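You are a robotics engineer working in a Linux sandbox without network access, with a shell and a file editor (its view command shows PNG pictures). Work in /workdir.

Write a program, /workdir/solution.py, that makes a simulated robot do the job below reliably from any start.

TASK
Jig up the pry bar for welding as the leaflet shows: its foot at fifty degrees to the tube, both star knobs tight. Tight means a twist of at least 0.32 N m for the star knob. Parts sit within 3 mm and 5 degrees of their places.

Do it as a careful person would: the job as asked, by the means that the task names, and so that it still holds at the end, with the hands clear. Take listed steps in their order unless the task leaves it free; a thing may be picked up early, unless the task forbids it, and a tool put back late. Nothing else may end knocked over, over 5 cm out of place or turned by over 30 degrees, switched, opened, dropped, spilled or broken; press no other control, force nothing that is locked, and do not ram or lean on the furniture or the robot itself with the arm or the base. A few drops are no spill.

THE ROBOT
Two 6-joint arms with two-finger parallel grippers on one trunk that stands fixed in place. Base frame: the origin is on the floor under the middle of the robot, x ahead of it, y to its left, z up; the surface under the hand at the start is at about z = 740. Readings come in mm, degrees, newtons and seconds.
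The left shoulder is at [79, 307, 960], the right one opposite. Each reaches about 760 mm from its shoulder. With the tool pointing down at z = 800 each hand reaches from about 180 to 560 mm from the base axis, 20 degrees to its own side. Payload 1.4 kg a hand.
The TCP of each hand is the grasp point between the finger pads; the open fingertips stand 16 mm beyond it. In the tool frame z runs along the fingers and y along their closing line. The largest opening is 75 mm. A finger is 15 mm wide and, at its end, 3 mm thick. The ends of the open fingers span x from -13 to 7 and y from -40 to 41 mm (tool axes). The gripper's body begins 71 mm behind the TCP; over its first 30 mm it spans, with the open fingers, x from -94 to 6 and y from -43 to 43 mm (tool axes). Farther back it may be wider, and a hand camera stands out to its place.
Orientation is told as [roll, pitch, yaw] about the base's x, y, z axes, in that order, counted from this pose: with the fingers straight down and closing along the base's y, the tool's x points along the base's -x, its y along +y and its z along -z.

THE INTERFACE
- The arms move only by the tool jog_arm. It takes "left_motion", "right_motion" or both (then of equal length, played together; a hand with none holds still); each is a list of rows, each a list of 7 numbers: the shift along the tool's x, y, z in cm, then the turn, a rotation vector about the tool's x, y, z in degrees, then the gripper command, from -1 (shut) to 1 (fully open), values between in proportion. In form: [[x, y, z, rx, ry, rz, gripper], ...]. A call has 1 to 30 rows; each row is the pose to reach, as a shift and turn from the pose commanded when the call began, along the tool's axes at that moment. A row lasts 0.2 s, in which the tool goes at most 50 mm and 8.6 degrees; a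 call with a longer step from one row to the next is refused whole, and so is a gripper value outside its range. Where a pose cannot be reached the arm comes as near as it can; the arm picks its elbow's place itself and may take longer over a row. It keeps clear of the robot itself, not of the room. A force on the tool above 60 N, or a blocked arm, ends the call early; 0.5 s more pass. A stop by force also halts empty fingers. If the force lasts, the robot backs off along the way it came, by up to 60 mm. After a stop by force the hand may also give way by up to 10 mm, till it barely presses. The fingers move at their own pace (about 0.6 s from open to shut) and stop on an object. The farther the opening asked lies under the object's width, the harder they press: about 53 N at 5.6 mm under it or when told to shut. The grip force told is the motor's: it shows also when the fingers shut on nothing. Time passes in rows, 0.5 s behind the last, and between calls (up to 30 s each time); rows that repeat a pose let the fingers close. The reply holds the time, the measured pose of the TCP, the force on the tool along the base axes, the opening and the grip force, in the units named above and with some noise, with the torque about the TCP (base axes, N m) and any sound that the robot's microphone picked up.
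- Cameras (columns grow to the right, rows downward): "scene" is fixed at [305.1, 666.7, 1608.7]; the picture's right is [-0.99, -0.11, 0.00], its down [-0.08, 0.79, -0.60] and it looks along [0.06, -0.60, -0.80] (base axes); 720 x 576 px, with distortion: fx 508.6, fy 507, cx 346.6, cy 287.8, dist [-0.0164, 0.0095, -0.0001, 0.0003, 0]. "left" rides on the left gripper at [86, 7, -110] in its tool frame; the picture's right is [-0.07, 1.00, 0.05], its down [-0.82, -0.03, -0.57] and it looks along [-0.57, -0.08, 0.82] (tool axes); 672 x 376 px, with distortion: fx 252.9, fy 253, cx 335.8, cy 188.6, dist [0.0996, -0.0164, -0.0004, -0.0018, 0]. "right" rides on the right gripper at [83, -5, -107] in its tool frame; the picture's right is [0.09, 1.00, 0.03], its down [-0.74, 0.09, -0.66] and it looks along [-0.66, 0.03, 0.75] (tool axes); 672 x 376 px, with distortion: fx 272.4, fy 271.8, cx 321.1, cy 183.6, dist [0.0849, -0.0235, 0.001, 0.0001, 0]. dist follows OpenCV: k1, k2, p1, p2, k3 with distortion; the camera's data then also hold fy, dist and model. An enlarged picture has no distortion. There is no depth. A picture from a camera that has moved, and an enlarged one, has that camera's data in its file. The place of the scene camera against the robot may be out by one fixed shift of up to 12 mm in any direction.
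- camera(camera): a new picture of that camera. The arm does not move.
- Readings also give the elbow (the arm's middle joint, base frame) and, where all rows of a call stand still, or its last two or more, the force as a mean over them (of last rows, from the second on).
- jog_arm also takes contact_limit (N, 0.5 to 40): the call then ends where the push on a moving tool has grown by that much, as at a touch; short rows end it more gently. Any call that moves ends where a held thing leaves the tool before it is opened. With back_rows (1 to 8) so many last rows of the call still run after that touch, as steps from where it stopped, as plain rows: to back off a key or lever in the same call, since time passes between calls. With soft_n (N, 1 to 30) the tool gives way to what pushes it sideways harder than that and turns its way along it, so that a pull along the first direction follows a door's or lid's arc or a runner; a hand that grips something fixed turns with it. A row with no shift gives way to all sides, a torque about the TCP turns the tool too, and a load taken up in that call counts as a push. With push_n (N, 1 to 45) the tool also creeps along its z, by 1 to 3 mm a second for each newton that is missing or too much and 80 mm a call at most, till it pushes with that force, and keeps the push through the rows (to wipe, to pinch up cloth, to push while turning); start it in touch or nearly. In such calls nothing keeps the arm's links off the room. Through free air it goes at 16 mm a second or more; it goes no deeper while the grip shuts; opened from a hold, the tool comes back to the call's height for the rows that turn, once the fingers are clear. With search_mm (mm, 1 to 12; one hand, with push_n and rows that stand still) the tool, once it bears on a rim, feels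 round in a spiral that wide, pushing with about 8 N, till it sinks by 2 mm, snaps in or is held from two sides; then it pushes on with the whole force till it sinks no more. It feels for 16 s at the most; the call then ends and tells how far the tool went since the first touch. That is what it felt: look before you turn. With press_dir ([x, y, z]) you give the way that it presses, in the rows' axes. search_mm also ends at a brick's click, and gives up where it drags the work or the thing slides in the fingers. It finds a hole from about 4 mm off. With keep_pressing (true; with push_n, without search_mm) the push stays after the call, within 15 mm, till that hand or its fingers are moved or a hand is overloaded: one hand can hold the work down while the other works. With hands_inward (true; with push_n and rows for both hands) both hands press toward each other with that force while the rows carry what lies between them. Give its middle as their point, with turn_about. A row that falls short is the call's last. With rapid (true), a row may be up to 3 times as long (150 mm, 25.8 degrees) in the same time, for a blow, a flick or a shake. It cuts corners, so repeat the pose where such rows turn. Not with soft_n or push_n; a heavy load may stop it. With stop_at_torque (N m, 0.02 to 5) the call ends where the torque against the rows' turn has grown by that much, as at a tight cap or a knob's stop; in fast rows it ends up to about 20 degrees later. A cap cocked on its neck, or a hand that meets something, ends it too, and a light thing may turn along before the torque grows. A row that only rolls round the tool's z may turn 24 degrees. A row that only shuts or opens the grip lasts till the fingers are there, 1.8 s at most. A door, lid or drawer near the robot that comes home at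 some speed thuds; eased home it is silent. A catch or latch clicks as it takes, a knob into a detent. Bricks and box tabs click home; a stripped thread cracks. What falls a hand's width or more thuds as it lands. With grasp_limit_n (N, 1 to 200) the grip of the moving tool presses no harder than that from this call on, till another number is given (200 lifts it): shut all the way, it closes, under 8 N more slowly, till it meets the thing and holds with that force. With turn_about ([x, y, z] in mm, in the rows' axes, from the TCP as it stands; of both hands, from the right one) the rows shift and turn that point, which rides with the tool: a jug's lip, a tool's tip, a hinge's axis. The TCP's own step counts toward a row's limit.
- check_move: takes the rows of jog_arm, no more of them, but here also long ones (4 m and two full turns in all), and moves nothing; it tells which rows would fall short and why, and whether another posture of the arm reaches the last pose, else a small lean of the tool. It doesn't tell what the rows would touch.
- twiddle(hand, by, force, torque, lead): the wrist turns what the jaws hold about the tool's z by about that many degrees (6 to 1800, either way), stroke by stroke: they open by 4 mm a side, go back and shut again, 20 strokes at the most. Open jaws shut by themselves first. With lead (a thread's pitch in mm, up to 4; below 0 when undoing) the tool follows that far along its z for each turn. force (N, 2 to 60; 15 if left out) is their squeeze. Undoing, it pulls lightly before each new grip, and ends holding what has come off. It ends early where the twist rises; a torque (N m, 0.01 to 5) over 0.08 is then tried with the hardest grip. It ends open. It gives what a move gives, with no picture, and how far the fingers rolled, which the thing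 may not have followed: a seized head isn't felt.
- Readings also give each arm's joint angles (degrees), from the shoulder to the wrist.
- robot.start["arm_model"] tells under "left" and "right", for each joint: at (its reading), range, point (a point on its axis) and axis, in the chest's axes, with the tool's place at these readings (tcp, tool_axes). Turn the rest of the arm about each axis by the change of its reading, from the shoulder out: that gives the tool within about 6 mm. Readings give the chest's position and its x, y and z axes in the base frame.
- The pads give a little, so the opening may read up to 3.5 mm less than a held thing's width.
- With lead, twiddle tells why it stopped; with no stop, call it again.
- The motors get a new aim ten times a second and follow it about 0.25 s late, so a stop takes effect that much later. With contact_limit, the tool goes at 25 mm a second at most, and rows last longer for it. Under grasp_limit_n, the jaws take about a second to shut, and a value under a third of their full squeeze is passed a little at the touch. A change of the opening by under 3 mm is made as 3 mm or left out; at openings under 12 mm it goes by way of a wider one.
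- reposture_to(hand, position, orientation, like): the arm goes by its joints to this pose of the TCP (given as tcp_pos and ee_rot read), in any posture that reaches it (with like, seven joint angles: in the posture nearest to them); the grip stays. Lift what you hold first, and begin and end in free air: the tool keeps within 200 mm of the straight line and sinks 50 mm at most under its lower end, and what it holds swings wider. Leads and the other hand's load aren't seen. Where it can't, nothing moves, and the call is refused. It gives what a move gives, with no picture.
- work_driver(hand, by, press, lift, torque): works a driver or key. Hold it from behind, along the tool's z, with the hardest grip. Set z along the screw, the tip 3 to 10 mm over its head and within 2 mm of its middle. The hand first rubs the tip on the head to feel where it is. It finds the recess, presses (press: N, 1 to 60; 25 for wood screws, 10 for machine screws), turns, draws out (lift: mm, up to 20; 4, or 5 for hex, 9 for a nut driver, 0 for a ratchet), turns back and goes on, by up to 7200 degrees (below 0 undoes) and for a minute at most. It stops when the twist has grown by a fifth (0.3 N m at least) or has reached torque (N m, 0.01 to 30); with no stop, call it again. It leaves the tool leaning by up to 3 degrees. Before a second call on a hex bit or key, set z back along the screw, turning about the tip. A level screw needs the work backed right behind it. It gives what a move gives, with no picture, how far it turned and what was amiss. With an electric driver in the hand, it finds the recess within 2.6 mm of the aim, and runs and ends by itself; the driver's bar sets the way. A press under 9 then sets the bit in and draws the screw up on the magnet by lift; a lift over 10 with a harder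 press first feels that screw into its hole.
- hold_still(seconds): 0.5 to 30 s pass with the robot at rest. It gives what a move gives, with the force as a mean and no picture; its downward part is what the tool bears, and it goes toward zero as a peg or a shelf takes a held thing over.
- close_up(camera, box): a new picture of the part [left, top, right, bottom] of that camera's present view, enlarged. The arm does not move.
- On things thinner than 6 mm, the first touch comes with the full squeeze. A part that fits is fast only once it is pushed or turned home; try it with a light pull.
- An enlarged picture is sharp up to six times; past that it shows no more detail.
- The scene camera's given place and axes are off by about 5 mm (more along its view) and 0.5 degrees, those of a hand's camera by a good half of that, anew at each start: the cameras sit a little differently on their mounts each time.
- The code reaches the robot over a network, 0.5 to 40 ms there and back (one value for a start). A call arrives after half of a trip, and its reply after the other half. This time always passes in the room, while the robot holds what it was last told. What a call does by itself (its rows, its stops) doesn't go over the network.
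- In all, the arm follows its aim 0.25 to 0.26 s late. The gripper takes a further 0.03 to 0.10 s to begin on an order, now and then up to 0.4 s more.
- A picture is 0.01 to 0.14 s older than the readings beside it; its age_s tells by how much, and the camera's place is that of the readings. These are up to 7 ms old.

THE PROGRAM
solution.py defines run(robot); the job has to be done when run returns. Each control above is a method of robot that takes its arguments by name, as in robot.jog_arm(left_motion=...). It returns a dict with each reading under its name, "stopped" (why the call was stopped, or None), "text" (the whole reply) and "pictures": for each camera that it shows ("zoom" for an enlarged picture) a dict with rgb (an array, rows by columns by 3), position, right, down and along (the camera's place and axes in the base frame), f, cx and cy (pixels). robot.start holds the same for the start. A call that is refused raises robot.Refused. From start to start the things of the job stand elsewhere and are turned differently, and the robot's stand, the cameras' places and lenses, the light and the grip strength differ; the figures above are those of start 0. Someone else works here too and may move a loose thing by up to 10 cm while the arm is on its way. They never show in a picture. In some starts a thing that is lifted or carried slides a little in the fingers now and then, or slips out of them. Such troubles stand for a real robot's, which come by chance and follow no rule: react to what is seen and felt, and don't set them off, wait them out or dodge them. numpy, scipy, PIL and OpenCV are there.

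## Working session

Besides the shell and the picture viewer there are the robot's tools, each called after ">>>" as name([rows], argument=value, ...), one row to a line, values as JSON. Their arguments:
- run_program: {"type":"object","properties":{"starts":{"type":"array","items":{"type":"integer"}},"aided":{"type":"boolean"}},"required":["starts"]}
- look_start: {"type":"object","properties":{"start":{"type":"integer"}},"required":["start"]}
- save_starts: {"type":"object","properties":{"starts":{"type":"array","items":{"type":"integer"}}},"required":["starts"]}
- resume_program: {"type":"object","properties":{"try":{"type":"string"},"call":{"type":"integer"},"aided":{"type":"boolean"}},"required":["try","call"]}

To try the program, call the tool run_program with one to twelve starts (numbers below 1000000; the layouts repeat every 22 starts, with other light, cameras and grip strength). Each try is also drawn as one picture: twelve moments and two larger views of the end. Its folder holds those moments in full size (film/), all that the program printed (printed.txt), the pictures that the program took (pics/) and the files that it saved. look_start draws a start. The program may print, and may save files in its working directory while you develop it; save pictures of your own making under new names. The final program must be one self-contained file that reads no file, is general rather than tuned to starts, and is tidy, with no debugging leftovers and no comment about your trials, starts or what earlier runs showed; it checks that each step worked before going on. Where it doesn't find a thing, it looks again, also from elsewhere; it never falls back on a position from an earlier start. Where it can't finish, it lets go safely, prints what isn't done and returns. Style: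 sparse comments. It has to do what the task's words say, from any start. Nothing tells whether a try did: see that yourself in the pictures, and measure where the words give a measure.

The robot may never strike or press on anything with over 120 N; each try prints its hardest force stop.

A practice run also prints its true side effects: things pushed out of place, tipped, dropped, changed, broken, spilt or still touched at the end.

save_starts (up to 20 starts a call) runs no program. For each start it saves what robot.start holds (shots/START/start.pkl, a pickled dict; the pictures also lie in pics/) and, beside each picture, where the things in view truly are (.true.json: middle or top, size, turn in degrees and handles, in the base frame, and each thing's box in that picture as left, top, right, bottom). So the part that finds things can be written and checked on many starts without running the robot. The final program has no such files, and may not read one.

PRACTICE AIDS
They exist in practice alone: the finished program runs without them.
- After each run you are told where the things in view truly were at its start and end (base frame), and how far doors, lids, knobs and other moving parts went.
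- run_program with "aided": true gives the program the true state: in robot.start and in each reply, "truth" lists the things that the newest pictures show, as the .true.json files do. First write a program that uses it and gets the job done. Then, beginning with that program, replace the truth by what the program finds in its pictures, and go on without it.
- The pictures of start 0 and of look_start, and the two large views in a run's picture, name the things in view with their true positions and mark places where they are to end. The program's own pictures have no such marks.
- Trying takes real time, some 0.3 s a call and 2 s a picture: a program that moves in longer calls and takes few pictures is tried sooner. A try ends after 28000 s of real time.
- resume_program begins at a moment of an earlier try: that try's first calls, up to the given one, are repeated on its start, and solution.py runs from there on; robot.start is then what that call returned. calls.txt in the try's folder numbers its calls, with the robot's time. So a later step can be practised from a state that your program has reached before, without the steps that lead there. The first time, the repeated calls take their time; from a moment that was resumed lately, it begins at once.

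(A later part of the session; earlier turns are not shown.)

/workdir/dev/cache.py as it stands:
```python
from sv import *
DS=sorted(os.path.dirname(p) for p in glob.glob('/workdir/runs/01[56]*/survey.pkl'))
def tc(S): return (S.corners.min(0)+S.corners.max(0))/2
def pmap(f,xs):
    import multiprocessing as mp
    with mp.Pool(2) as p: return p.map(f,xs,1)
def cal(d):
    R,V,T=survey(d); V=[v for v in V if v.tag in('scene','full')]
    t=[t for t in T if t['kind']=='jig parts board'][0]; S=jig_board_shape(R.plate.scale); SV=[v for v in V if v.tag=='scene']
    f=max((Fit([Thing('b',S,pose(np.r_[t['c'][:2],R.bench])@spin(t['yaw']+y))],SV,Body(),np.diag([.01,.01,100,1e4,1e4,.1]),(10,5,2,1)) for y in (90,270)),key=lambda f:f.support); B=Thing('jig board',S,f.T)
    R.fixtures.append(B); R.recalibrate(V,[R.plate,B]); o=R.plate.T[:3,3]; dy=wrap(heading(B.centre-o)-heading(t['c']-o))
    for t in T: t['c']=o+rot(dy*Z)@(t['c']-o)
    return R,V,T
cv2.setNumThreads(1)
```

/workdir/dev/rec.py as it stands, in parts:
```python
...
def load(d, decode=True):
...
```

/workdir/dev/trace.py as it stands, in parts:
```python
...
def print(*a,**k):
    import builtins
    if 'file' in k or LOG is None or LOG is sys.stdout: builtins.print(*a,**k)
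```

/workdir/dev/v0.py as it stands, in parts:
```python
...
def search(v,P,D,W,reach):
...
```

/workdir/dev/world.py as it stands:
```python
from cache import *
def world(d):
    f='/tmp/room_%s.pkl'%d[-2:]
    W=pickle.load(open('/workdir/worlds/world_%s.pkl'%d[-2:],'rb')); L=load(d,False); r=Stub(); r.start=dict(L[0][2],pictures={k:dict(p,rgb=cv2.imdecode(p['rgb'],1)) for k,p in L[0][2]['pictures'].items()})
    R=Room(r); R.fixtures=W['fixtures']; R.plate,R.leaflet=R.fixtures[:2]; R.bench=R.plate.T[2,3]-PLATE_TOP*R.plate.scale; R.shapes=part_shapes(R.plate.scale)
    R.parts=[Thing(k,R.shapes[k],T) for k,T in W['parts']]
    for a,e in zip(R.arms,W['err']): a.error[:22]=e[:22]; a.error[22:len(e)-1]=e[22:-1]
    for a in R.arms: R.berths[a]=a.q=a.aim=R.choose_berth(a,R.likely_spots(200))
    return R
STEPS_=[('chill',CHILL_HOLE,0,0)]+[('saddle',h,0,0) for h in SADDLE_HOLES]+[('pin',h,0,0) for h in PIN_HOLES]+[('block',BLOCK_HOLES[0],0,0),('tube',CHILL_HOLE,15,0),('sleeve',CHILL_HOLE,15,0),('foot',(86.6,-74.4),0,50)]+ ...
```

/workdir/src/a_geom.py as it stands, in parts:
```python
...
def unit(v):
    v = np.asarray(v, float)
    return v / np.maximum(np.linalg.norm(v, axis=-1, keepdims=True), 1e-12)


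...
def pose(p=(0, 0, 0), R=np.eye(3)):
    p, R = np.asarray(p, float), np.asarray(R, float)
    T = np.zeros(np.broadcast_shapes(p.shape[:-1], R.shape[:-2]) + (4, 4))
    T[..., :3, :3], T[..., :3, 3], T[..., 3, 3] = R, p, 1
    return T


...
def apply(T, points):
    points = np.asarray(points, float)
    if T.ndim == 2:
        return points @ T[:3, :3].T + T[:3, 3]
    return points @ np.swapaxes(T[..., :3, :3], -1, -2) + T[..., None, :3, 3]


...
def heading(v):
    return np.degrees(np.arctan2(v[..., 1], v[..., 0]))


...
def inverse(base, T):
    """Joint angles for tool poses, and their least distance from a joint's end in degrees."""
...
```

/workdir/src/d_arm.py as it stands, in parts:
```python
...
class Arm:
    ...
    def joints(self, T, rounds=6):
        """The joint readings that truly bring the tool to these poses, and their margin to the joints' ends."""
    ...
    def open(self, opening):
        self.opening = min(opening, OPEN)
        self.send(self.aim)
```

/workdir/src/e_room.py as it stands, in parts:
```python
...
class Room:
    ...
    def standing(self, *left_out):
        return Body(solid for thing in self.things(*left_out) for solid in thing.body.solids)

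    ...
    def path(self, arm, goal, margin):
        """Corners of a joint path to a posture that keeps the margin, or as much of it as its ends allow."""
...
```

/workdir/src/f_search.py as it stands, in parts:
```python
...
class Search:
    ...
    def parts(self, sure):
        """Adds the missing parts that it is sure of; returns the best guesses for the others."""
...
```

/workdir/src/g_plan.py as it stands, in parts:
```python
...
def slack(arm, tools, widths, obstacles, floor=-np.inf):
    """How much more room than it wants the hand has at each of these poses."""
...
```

```bash
cd /workdir/dev; cat > /tmp/q5.py <<'E'
import sys; sys.path.insert(0,'/workdir/dev')
from world import *
d=[d for d in DS if d[-2:]=='62'][0]; R=world(d); R.parts=[p for p in R.parts if p.kind=='knob'][:1]; p=R.parts[0]; arm=R.arms[0]; print(p.centre,R.plate.scale,R.fixtures[3].T[:3,3],heading(R.fixtures[3].T[:3,0]),apply(inv(R.fixtures[3].T),p.centre))
ob=R.standing(p); way=unit((p.centre-arm.base)*(1,1,0)); rng=R.rng; n=300000
ang=rng.uniform((-20,105,-120),(20,150,120),(n,3)); Rm=Rotation.from_euler('ZYZ',ang,degrees=True).as_matrix()
adv=rng.uniform(-25,25,n); h=rng.uniform(3,26,n)
T=pose(p.T[:3,3]+np.outer(adv,way)+np.outer(h,Z),Rm)@pose(-TIP*Z)
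i=np.flatnonzero(inverse(arm.base,T)[1]>-12); i=i[arm.joints(T[i],3)[1]>0]; print(len(i))
for w in (0,28,48):
    s=slack(arm,T[i],w,ob,R.bench); 
    for name,c in (('low',h[i]<8),('mid',(h[i]>8)&(h[i]<18)),('top',h[i]>21)):
        for lo,hi in ((0,25),(25,60),(60,130)):
            j=i[(s>-1)&c&(np.abs(ang[i,2])>lo)&(np.abs(ang[i,2])<hi)]
            if len(j): k=j[adv[j].argmax()]; print(w,name,'adv %.0f h %.0f lean %.0f roll %.0f'%(adv[k],h[k],180-ang[k,1],ang[k,2]),arm.joints(T[k])[0].round())
E
python3 /tmp/q5.py; python3 - <<'E'
import json,glob
for n in (18,):
    for t in json.load(open('/workdir/shots/%d/pics/000_scene.true.json'%n)):
        if 'knob' in t['name'] or 'board' in t['name']: print({k:v for k,v in t.items() if k!='box'})
E
```

```text
[811.49 239.92 763.18] 1.0356508500138994 [713.9  294.74 736.31] -26.822226966769136 [111.82  -4.89  26.9 ]
77173
0 low adv 4 h 7 lean 63 roll 55 [-6. 89. 30. -2.  3. 52.]
0 low adv 14 h 7 lean 62 roll 88 [-4. 91. 29. -2. 12. 90.]
0 mid adv 14 h 11 lean 66 roll 58 [-4. 92. 24. -2.  9. 58.]
0 mid adv 24 h 16 lean 69 roll 76 [-4. 94. 25. -8. 13. 76.]
0 top adv -17 h 26 lean 58 roll 13 [-3. 84. 27. 11.  8. 14.]
0 top adv 22 h 22 lean 71 roll 59 [-5. 93. 26. -9.  7. 57.]
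0 top adv 25 h 23 lean 72 roll 75 [ -4.  93.  30. -15.  10.  74.]
28 mid adv 11 h 18 lean 68 roll 56 [ -5.  87.  34. -10.   5.  53.]
28 mid adv 24 h 16 lean 69 roll 76 [-4. 94. 25. -8. 13. 76.]
28 top adv -17 h 26 lean 58 roll 13 [-3. 84. 27. 11.  8. 14.]
28 top adv 22 h 22 lean 71 roll 59 [-5. 93. 26. -9.  7. 57.]
28 top adv 25 h 23 lean 72 roll 75 [ -4.  93.  30. -15.  10.  74.]
48 mid adv -10 h 17 lean 59 roll 34 [-5. 86. 27.  8.  3. 31.]
48 top adv -17 h 26 lean 58 roll 13 [-3. 84. 27. 11.  8. 14.]
48 top adv 18 h 25 lean 71 roll 59 [ -3.  88.  34. -14.  15.  60.]
48 top adv 25 h 26 lean 72 roll 70 [ -4.  92.  29. -12.  10.  70.]Traceback (most recent call last):
  File "<stdin>", line 4, in <module>
TypeError: string indices must be integers, not 'str'
```

```bash
cd /workdir; cat runs/03[012]_*/log.txt | grep ' see ' | sed 's/  */ /g' | python3 -c "
import sys,re,collections
rows=[]
for l in sys.stdin:
    m=re.search(r'see (\w+) (\S) ([\d.]+) \[([^\]]*)\]',l); e=re.search(r'E\[([^\]]*)\] t(\d+)/(\d+)',l)
    v=[float(x) for x in m[4].split()]; rows.append((m[1],float(m[3]),v,l.strip()[:150]))
print(len(rows),sorted(collections.Counter(r[2][0] for r in rows).items()),sorted(collections.Counter(round(r[1]*20)/20 for r in rows).items()))
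for r in rows:
    if (r[2][0]<=.5 or r[1]<.6) and r[0] not in ('tube',): print(r[3])
"; sed -n '/^class Fit/,/^class Gallery/p' src/c_vision.py
```

```text
1600 [(0.1, 2), (0.2, 3), (0.3, 4), (0.4, 5), (0.5, 7), (0.6, 199), (0.7, 484), (0.8, 607), (0.9, 284), (1.0, 5)] [(0.45, 1), (0.5, 5), (0.55, 24), (0.6, 85), (0.65, 201), (0.7, 316), (0.75, 414), (0.8, 394), (0.85, 126), (0.9, 34)]
638 702 see strap l 0.59 [0.7 0.4] d [-0.4 1.6 0.8] [0.2 0. 0.5] sc 0.7
720 783 see strap r 0.55 [0.6 0. ] d [3.8 0.5 0.7] [6.2 0. 3.6] sc 0.0
147 235 see chill r 0.59 [0.6 0. ] d [ 0.6 0.1 -0.5] [0.1 1. 0. ] sc 0.0
305 382 see pin l 0.57 [0.6 0. ] d [-0.5 1.7 -0.2] [ 0.1 0.7 -0.2] sc 0.0
314 388 see pin l 0.52 [0.6 0. ] d [-0.8 -0.4 -0.1] [-0.1 1.3 -0.1] sc 0.0
310 429 see pin l 0.58 [0.6 0.6] d [-1.1 0.3 0.1] [ 0. 0.2 -0.1] sc 3.2
242 322 see pin r 0.55 [0.6 0. ] d [-2.1 -0.1 0.9] [ 0.8 1.2 -0. ] sc 0.0
246 326 see pin r 0.58 [0.6 0. ] d [ 0.6 -0.2 -0.8] [-0.5 -1.4 -0.1] sc 0.0
279 360 see pin r 0.58 [0.6 0.6] d [-0.2 -0.3 0.9] [ 0.2 -0.2 0.1] sc 2.3
293 376 see pin r 0.57 [0.6 0. ] d [-0.3 -0. 0.3] [-0.1 0. -0.3] sc 0.0
2432 2260 see knob l 0.52 [0.5 0. ] d [ 0.5 -0.5 -1.4] [0.5 0.2 0.1] sc 0.0
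2440 2266 see knob l 0.58 [0.6 0. ] d [ 0.6 -0.2 -0.4] [0.2 1.4 0.2] sc 0.0
313 406 see pin l 0.59 [0.6 0.7] d [-0. -0.6 0. ] [-0. 0. 0.] sc 2.2
356 449 see pin r 0.59 [0.6 0.6] d [-1.8 -0.7 0.6] [-0. -0.5 -0. ] sc 4.2
362 453 see pin r 0.58 [0.6 0.6] d [ 1.6 -0.2 -0.7] [ 1.3 0.6 -0.5] sc 7.1
419 539 see pin l 0.55 [0.6 0. ] d [-1. 0. 1.2] [0.1 1.2 0.3] sc 0.0
972 1043 see foot l 0.67 [0.5 0.8] d [-0. -0.1 0.1] [ 0.1 -0.1 0. ] sc 4.7
1548 1758 see saddle l 0.47 [0.2 0.7] d [5.8 3.4 0.4] [ 0.2 -1.7 -0.6] sc 12.1
1583 1805 see saddle r 0.59 [0.6 0.6] d [-0.7 -0.7 1.2] [-0.5 0.5 -0.1] sc 55.0
270 356 see pin l 0.59 [0.6 0.6] d [-1.1 -0.2 1.8] [ 0.3 -0.2 -0. ] sc 0.7 S E[0.5 0.6 0.1] t1/1
671 719 see knob l 0.58 [0.6 0.4] d [-0.9 -0.1 0.1] [ 0.1 0.6 -0. ] sc 1.3 L E[-0.2 -0.8 -0.3] t1/0
187 266 see chill r 0.59 [0.6 0.6] d [0.3 1. 0.4] [ 0.1 -0.2 -0.1] sc 2.2 L E[-0.5 -0.5 1.1] t1/0
316 386 see pin r 0.58 [0.6 0. ] d [-0.2 0.3 0.5] [-0.1 0.1 0.1] sc 0.0 S E[0.8 0.1 0.8] t1/1
320 387 see pin r 0.59 [0.6 0. ] d [-0. -0. 0.1] [0.1 0.1 0.1] sc 0.0 S E[1.1 0.2 0.8] t1/0
826 838 see knob l 0.55 [0.6 0. ] d [ 1.1 0.4 -2.2] [ 0.2 0.5 -0. ] sc 0.0 L E[ 4.3 2.8 -1.3] t1/0
835 844 see knob l 0.59 [0.6 0. ] d [ 1.6 0.2 -2.7] [-0. 1.6 0.4] sc 0.0 L E[2.7 0.9 1.4] t1/0
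234 308 see pin r 0.58 [0.6 0.7] d [-1.2 0.1 1.1] [-0. 1.3 -0. ] sc 0.8 L E[ 1. 0.6 -0.4] t1/1
238 311 see pin r 0.58 [0.6 0.8] d [ 0.1 -0.3 -0.2] [-0.5 -1.2 0. ] sc 0.5 S E[ 0.5 -0. 0. ] t2/2
262 332 see pin r 0.55 [0.5 0.6] d [-0.3 -1.4 -0.5] [-0.7 -1.3 0.3] sc 5.9 L E[0.4 1.4 1.9] t91/90
283 356 see pin l 0.57 [0.6 0.5] d [1.7 1. 1.6] [-0.5 0.7 -0.1] sc 4.4 L E[ 1.7 -0.5 -0.4] t72/72
330 397 see pin l 0.56 [0.6 0.5] d [-1. -1.5 0.3] [0.1 0.2 0.1] sc 2.3 L E[ 0.9 -0.7 1.4] t91/90
337 401 see pin l 0.58 [0.6 0.6] d [ 2.7 -0.7 -0.9] [ 1.7 0.8 -1.9] sc 0.7 L E[-0.4 0.5 1.6] t90/89
938 980 see knob l 0.59 [0.6 0. ] d [-0.1 -1.5 0.9] [ 0.6 -0. -0. ] sc 0.0 L E[1.7 0.3 0.6] t1/0
299 482 see pin r 0.59 [0.6 0.6] d [-1.9 -0.1 0.8] [ 0.6 -0.1 0. ] sc 3.8 L E[-3.2 1.3 2.3] t1/0
272 323 see pin l 0.59 [0.6 0. ] d [ 0.2 0. -0.2] [0.6 0.4 0.1] sc 0.0 S E[-0.5 0.4 -0.3] t1/1
298 344 see pin r 0.56 [0.6 0.5] d [-0.4 -1.8 0.1] [0. 0. 0.5] sc 5.4 L E[ 1.6 -0.5 1.2] t91/90
300 418 see pin r 0.59 [0.6 0.6] d [-0.6 0.4 0.4] [0.2 0.1 0. ] sc 1.5 S E[ 0.5 -0.4 0.6] t0/1
710 832 see foot r 0.64 [0.4 0.8] d [ 13.7 -2.7 -11.5] [2.3 0.5 1.8] sc 31.0 L E[26.9 18.9 14.6] t75/75
715 835 see foot r 0.67 [0.3 0.9] d [-22.5 0.3 18. ] [-0.2 -0. 0.2] sc 17.2 L E[ 0.2 14.6 2. ] t82/82
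317 380 see pin l 0.57 [0.6 0.6] d [21.9 -0.3 13.1] [ 0.3 -2.2 -0.9] sc 7.8 L E[0.3 0. 2.7] t92/90
333 465 see pin r 0.59 [0.6 0.6] d [-1.2 -0.6 0.1] [ 0.2 -0.2 0.1] sc 1.3 L E[0.3 1. 0.5] t0/0
337 468 see pin r 0.57 [0.6 0.6] d [-0.5 0.1 0.2] [-0.1 -0. -0.5] sc 2.6 S E[-0. 0.5 0.2] t0/0
852 948 see knob l 0.58 [0.6 0. ] d [ 1.2 0.1 -1.3] [ 0.5 0.8 -0.1] sc 0.0 L E[ 2.2 -0.5 2.2] t1/1
class Fit:
    """The rigid motion of some things that lays their edges best onto the pictures.

    The spread (mm, degrees) or a full information matrix tells how far they may move,
    the slack how far each camera may be off, the doubt by what share their size may be off,
    and the reaches how far edges are sought in each round.
    """

    def __init__(self, things, views, others=Body(), spread=(5, 10), reaches=(4, 2, 1), slack=0.0, doubt=0.0):
        self.centre = centre = np.mean([thing.centre for thing in things], 0)
        radius = max(norm(thing.centre - centre) + thing.shape.radius for thing in things)
        covers = [(others + view.robot_body).between(centre, view.eye, radius + 15) for view in views]
        prior = block_diag(information(spread), *[
            np.linalg.inv((loose ** 2 + 1e-4) * np.eye(3) + doubt ** 2 * np.outer(view.eye - centre, view.eye - centre))
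            for view, loose in zip(views, np.broadcast_to(slack, len(views)))])
        x = np.zeros(len(prior))
        self.expected, self.found, normal = np.zeros(len(views)), np.zeros(len(views)), prior
        for reach in reaches:
            blocks = []
            for v, (view, cover) in enumerate(zip(views, covers)):
                motion = shifted(self.motion_of(x), x[6 + 3 * v:9 + 3 * v])
                for thing in things:
                    sight = thing.sight(view, motion @ thing.T, cover, reach)
                    if sight:
                        points, lengths, across = sight[:3]
                        J = np.zeros((len(points), len(x)))
                        J[:, :3] = J[:, 6 + 3 * v:9 + 3 * v] = across
                        J[:, 3:6] = np.radians(np.cross(points - apply(motion, centre), across))
                        blocks.append((v, J, lengths, *sight[3:]))
            step = np.zeros(len(x))
            for share in (0.7, 0.45, 0.3, 0.2):
                normal, pull = prior.copy(), -prior @ x
                self.expected[:], self.found[:] = 0, 0
                for v, J, lengths, offsets, strength, pixel in blocks:
                    misses = offsets - (J @ step)[:, None]
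                    merit = strength / (1 + (misses / (share * reach + 0.7 * pixel[:, None])) ** 2) ** 2
                    best = np.arange(len(J)), merit.argmax(1)
                    weight = merit[best] * lengths / 10 / ((0.3 * pixel) ** 2 + 0.1 ** 2)
                    normal += J.T @ (J * weight[:, None])
                    pull += J.T @ (weight * offsets[best])
                    self.expected[v] += lengths.sum()
                    self.found[v] += lengths @ (strength / (1 + (misses / (0.5 + 0.6 * pixel[:, None])) ** 4)).max(1)
                step = np.linalg.solve(normal, pull)
            x[3:6], step[3:6] = rotvec(rot(step[3:6]) @ rot(x[3:6])), 0
            x += step
        self.motion, self.shifts = self.motion_of(x), x[6:].reshape(-1, 3)
        self.T = self.motion @ things[0].T
        self.covariance = np.linalg.inv(normal)[:6, :6]
        self.support = self.found.sum() / (self.expected.sum() + 10)

    def motion_of(self, x):
        return shifted(turned(np.eye(4), x[3:6], self.centre), x[:3])


def tint(*ramps):
    """How well a colour suits a thing: a product of ramps over log(red / green) and log(green / blue)."""
    def share(rgb):
        red, green, blue = np.moveaxis(np.log(rgb + np.float32(10)), -1, 0)
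        return np.prod([np.clip((a * (red - green) + b * (green - blue) - start) / (full - start), 0, 1)
                        for a, b, start, full in ramps], 0)
    return share


def darkness(image, *windows):
    """How much darker each pixel is than its surroundings, in each of these windows at least."""
    light = np.log(functools.reduce(np.maximum, cv2.split(image)) + np.float32(10))
    return np.min([cv2.morphologyEx(light, cv2.MORPH_BLACKHAT, np.uint8(window)) for window in windows], 0)


def hollow(image):
    return np.clip(2 * darkness(image, np.ones((1, 25)), np.ones((25, 1)), np.eye(19), np.eye(19)[::-1]) - 0.6, 0, 1)


def dusky(image):
    return np.clip(4 * darkness(image, np.ones((45, 45))) - 0.4, 0, 1)


def blackish(rgb):
    top = np.maximum(np.maximum(rgb[..., 0], rgb[..., 1]), rgb[..., 2])
    return tint((1, 1, 0.5, 0.25), (1, 1, -0.4, -0.2), (1, 0, -0.25, -0.12))(rgb) / (1 + (top / 150) ** 6)


COLOURS = {
    "finger": lambda rgb: 1 / (1 + (rgb.max(-1) / 80) ** 4),
    "pin": tint((1, -0.6, 0.25, 0.7)),
    "chill": tint((1, 0, 0.25, 0.6), (-0.35, 1, -0.05, 0.15)),
    "strap": tint((-1, 0, 0.0, 0.22), (0, 1, -0.05, 0.1)),
    "saddle": tint((-1, -1, 0.1, 0.4), (0, -1, -0.05, 0.08)),
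    "block": tint((-0.7, 1, 0.35, 0.85)),
    "knob": blackish,
}


def edge_pixels(image, mask=1):
    """The pixels on edges, the weakest first, with the slope across each and its strength."""
    dx, dy = (cv2.Sobel(np.log(image + 25), -1, *order) * 1000 for order in ((1, 0), (0, 1)))
    rows, columns = np.nonzero(cv2.Canny(np.int16(dx), np.int16(dy), 90, 160, L2gradient=True) * mask)
    slopes = np.stack([dx[rows, columns], dy[rows, columns]], -1)
    slopes = slopes[np.arange(len(rows)), norm(slopes).argmax(1)]
    order = np.argsort(norm(slopes))
    return np.c_[columns, rows][order], slopes[order], (norm(slopes) / np.hypot(norm(slopes), 300))[order]


class Evidence:
    """What several pictures agree on in a box of space, cell by cell: colours, and level edges by direction."""

    CELL, WAYS = 4.0, 12

    def __init__(self, views, low, high, cover):
        self.low = np.asarray(low, float)
        self.size = np.ceil((high - self.low) / self.CELL).astype(int) + 1
        self.heights = self.low[2] + self.CELL * np.arange(self.size[2])
        self.views, self.masks, self.polls, self.taken = views, [], {}, np.zeros(self.size[::-1], bool)
        for view in views:
            pixels = np.stack(np.meshgrid(*[(np.arange(n // 8) + 0.5) * n / (n // 8) for n in view.size]), -1)
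            spots = view.ground(pixels, low[2]).reshape(-1, 3)
            hidden = (view.robot_body + cover).hides(spots, view.eye, -4) | (unit(view.eye - spots)[:, 2] < 0.45)
            self.masks.append(cv2.resize(np.uint8(~hidden).reshape(pixels.shape[:2]), tuple(view.size)))
        self.count = self.gather(np.float32(mask[::2, ::2]) for mask in self.masks) + 0.7
        self.unexplained = [mask.copy() for mask in self.masks]

    def explain(self, thing):
        """Leaves a known thing's space and edges out of further searches."""
        body = thing.body
        ranges = [np.arange(a - 4, b + 8, self.CELL) for a, b in zip(body.low.min(0), body.high.max(0))]
        cells = self.cells(np.stack(np.meshgrid(*ranges), -1)).ravel()
        self.taken.put(cells[body.distance(self.middles(cells), 3) < 2], True)
        for view, mask in zip(self.views, self.unexplained):
            thing.blot_edges(mask, view)
        vars(self).pop("edges", None)

    def gather(self, half_size_images):
        total = np.zeros(self.size[::-1], np.float32)
        for view, image in zip(self.views, half_size_images):
            lens = view.matrix * [[1], [1], [2]]
            for layer, z in zip(total, self.heights):
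                H = np.c_[lens[:, :2] * self.CELL, lens @ np.r_[self.low[:2], z, 1]]
                layer += cv2.warpPerspective(image, H, tuple(self.size[:2]), flags=cv2.WARP_INVERSE_MAP | 1)
        return total

    def votes(self, colour):
        if colour not in self.polls:
            images = (colour(cv2.pyrDown(view.rgb)) * mask[::2, ::2] for view, mask in zip(self.views, self.masks))
            self.polls[colour] = self.gather(np.float32(image) for image in images) / self.count
        return self.polls[colour]

    def edges(self):
        volume = np.zeros((self.WAYS, *self.size[::-1]), np.float16)
        for view, mask in zip(self.views, self.unexplained):
            pixels, slopes, strength = edge_pixels(view.smooth(1.1), mask)
            spots = view.ground(pixels, self.heights[:, None, None])
            way = heading(view.ground(pixels + unit(slopes)[:, ::-1] * (1, -1), self.low[2]) - spots[0]) * self.WAYS / 180
            cells = self.cells(spots)
            for parity in (0, 1):
                nearest = np.round((way - parity) / 2).astype(int) * 2 + parity
                share = strength * np.minimum(1.6 * (1 - np.abs(way - nearest)), 1)
                volume.reshape(self.WAYS, -1)[nearest % self.WAYS, cells] += share
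        for k, count in enumerate(self.count):
            layer = np.float32(volume[:, k]) / count
            layer[:, 0, 0] = 0
            for way, image in enumerate(layer):
                volume[way, k] = 1.5 * cv2.GaussianBlur(image, (3, 3), 0.65) - 2 * cv2.blur(image, (11, 11))
        return volume

    def cells(self, points):
        """The number of the cell that holds each point; zero outside the box."""
        x, y, z = np.moveaxis(((points - self.low) / self.CELL + 1.5).astype(np.int32) - 1, -1, 0)
        inside = (x >= 0) & (y >= 0) & (z >= 0) & (x < self.size[0]) & (y < self.size[1]) & (z < self.size[2])
        return ((z * self.size[1] + y) * self.size[0] + x) * inside

    def middles(self, cells):
        return self.low + self.CELL * np.stack(np.unravel_index(cells, self.size[::-1])[::-1], 1)

    def blobs(self, colour, radius, wanted, count):
        """Places where most pictures show the colour and its surroundings do not."""
        votes, wide = self.votes(colour) ** 2, int(radius / 3) * 2 + 3
        contrast = ndimage.uniform_filter(votes * ~self.taken, 3) - 1.3 * ndimage.uniform_filter(votes, (3, wide, wide))
        contrast = ndimage.gaussian_filter(np.maximum(contrast, 0) ** 2, (1, radius / 16, radius / 16))
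        cells = np.flatnonzero((contrast > 2e-4) & (contrast == ndimage.maximum_filter(contrast, 3)))
        spots = self.middles(cells[np.argsort(-contrast.take(cells))])
        spots = spots[wanted(spots)]
        return spots[distinct(spots, count, 0.7 * radius)]

    def level_poses(self, shape, rests, heights, wanted, count, rng):
        """Poses, resting between two heights, that lay the thing's level edges onto those of the pictures."""
        numbers = np.flatnonzero((self.edges > 0.1) & ~self.taken)
        ways, cells = np.divmod(numbers, self.size.prod())
        columns = wanted(self.middles(np.arange(self.size[:2].prod())))
        chance = np.float64(self.edges.take(numbers)) ** 3 * columns[cells % len(columns)]
        if not chance.any():
            return []
        drawn = rng.choice(len(numbers), 150000, p=chance / chance.sum())
        rests = np.array(rests)[:, :3, :3]
        points, tangents = (np.array(column) for column in zip(*[self.level_edges(shape, R[2]) for R in rests]))
        face, index = rng.integers(len(rests), size=len(drawn)), rng.integers(points.shape[1], size=len(drawn))
        spots, anchors = self.middles(cells[drawn]), points[face, index]
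        lowest = spots[:, 2] - (anchors * rests[face, 2]).sum(1) + (rests[:, 2] @ shape.corners.T).min(1)[face]
        keep = (lowest > heights[0]) & (lowest < heights[1])
        if not keep.any():
            return []
        yaw = (ways[drawn] + rng.uniform(-0.5, 0.5, len(drawn))) * 180 / self.WAYS + 180 * (np.arange(len(drawn)) % 2)
        yaw -= heading(tangents @ np.swapaxes(rests, 1, 2))[face, index]
        R = rot(yaw[keep, None] * Z) @ rests[face[keep]]

        def score(poses):
            up = (poses[:, 2, :3] @ rests[:, 2].T).argmax(1)
            way = np.round(heading(tangents[up] @ np.swapaxes(poses[:, :3, :3], 1, 2)) * self.WAYS / 180)
            places = self.cells(apply(poses, points[up])) + way.astype(int) % self.WAYS * self.size.prod()
            sunk = self.taken.take(self.cells(apply(poses, shape.filling[0][:20]))).mean(1)
            return np.minimum(np.float32(self.edges.take(places)), 0.4).mean(1) - np.maximum(sunk - 0.15, 0)

        turn = min(200 / shape.radius, 5) * np.array([0.5, 0.5, 1])
        stages = [(300, 20, 4, 1.5 * turn), (150, 30, 3, turn), (60, 40, 2, turn), (count, 40, 1.2, 0.6 * turn)]
        return climb(score, pose(spots[keep] - (R @ anchors[keep, :, None])[..., 0], R), stages, rng, shape)[0]

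    @staticmethod
    def level_edges(shape, up, count=70):
        points, tangents = (column[LOOKS @ up > 0.8].reshape(-1, 3) for column in shape.aspects[:2])
        level = np.random.default_rng(0).choice(np.flatnonzero(np.abs(tangents @ up) < 0.4), count)
        return points[level], tangents[level]


class Gallery:
```

```bash
cd /workdir && ls && wc -l src/*.py && df -h . | tail -1 && du -sh runs
```

```text
dev
pics
resume.txt
runs
shots
solution.py
src
start0
worlds
   161 src/a_geom.py
   334 src/b_shapes.py
   540 src/c_vision.py
   235 src/d_arm.py
   340 src/e_room.py
   164 src/f_search.py
   250 src/g_plan.py
   311 src/h_hands.py
   295 src/i_job.py
  2630 total
/dev/vda        252G   17G   65G  21% /
15G	runs
```

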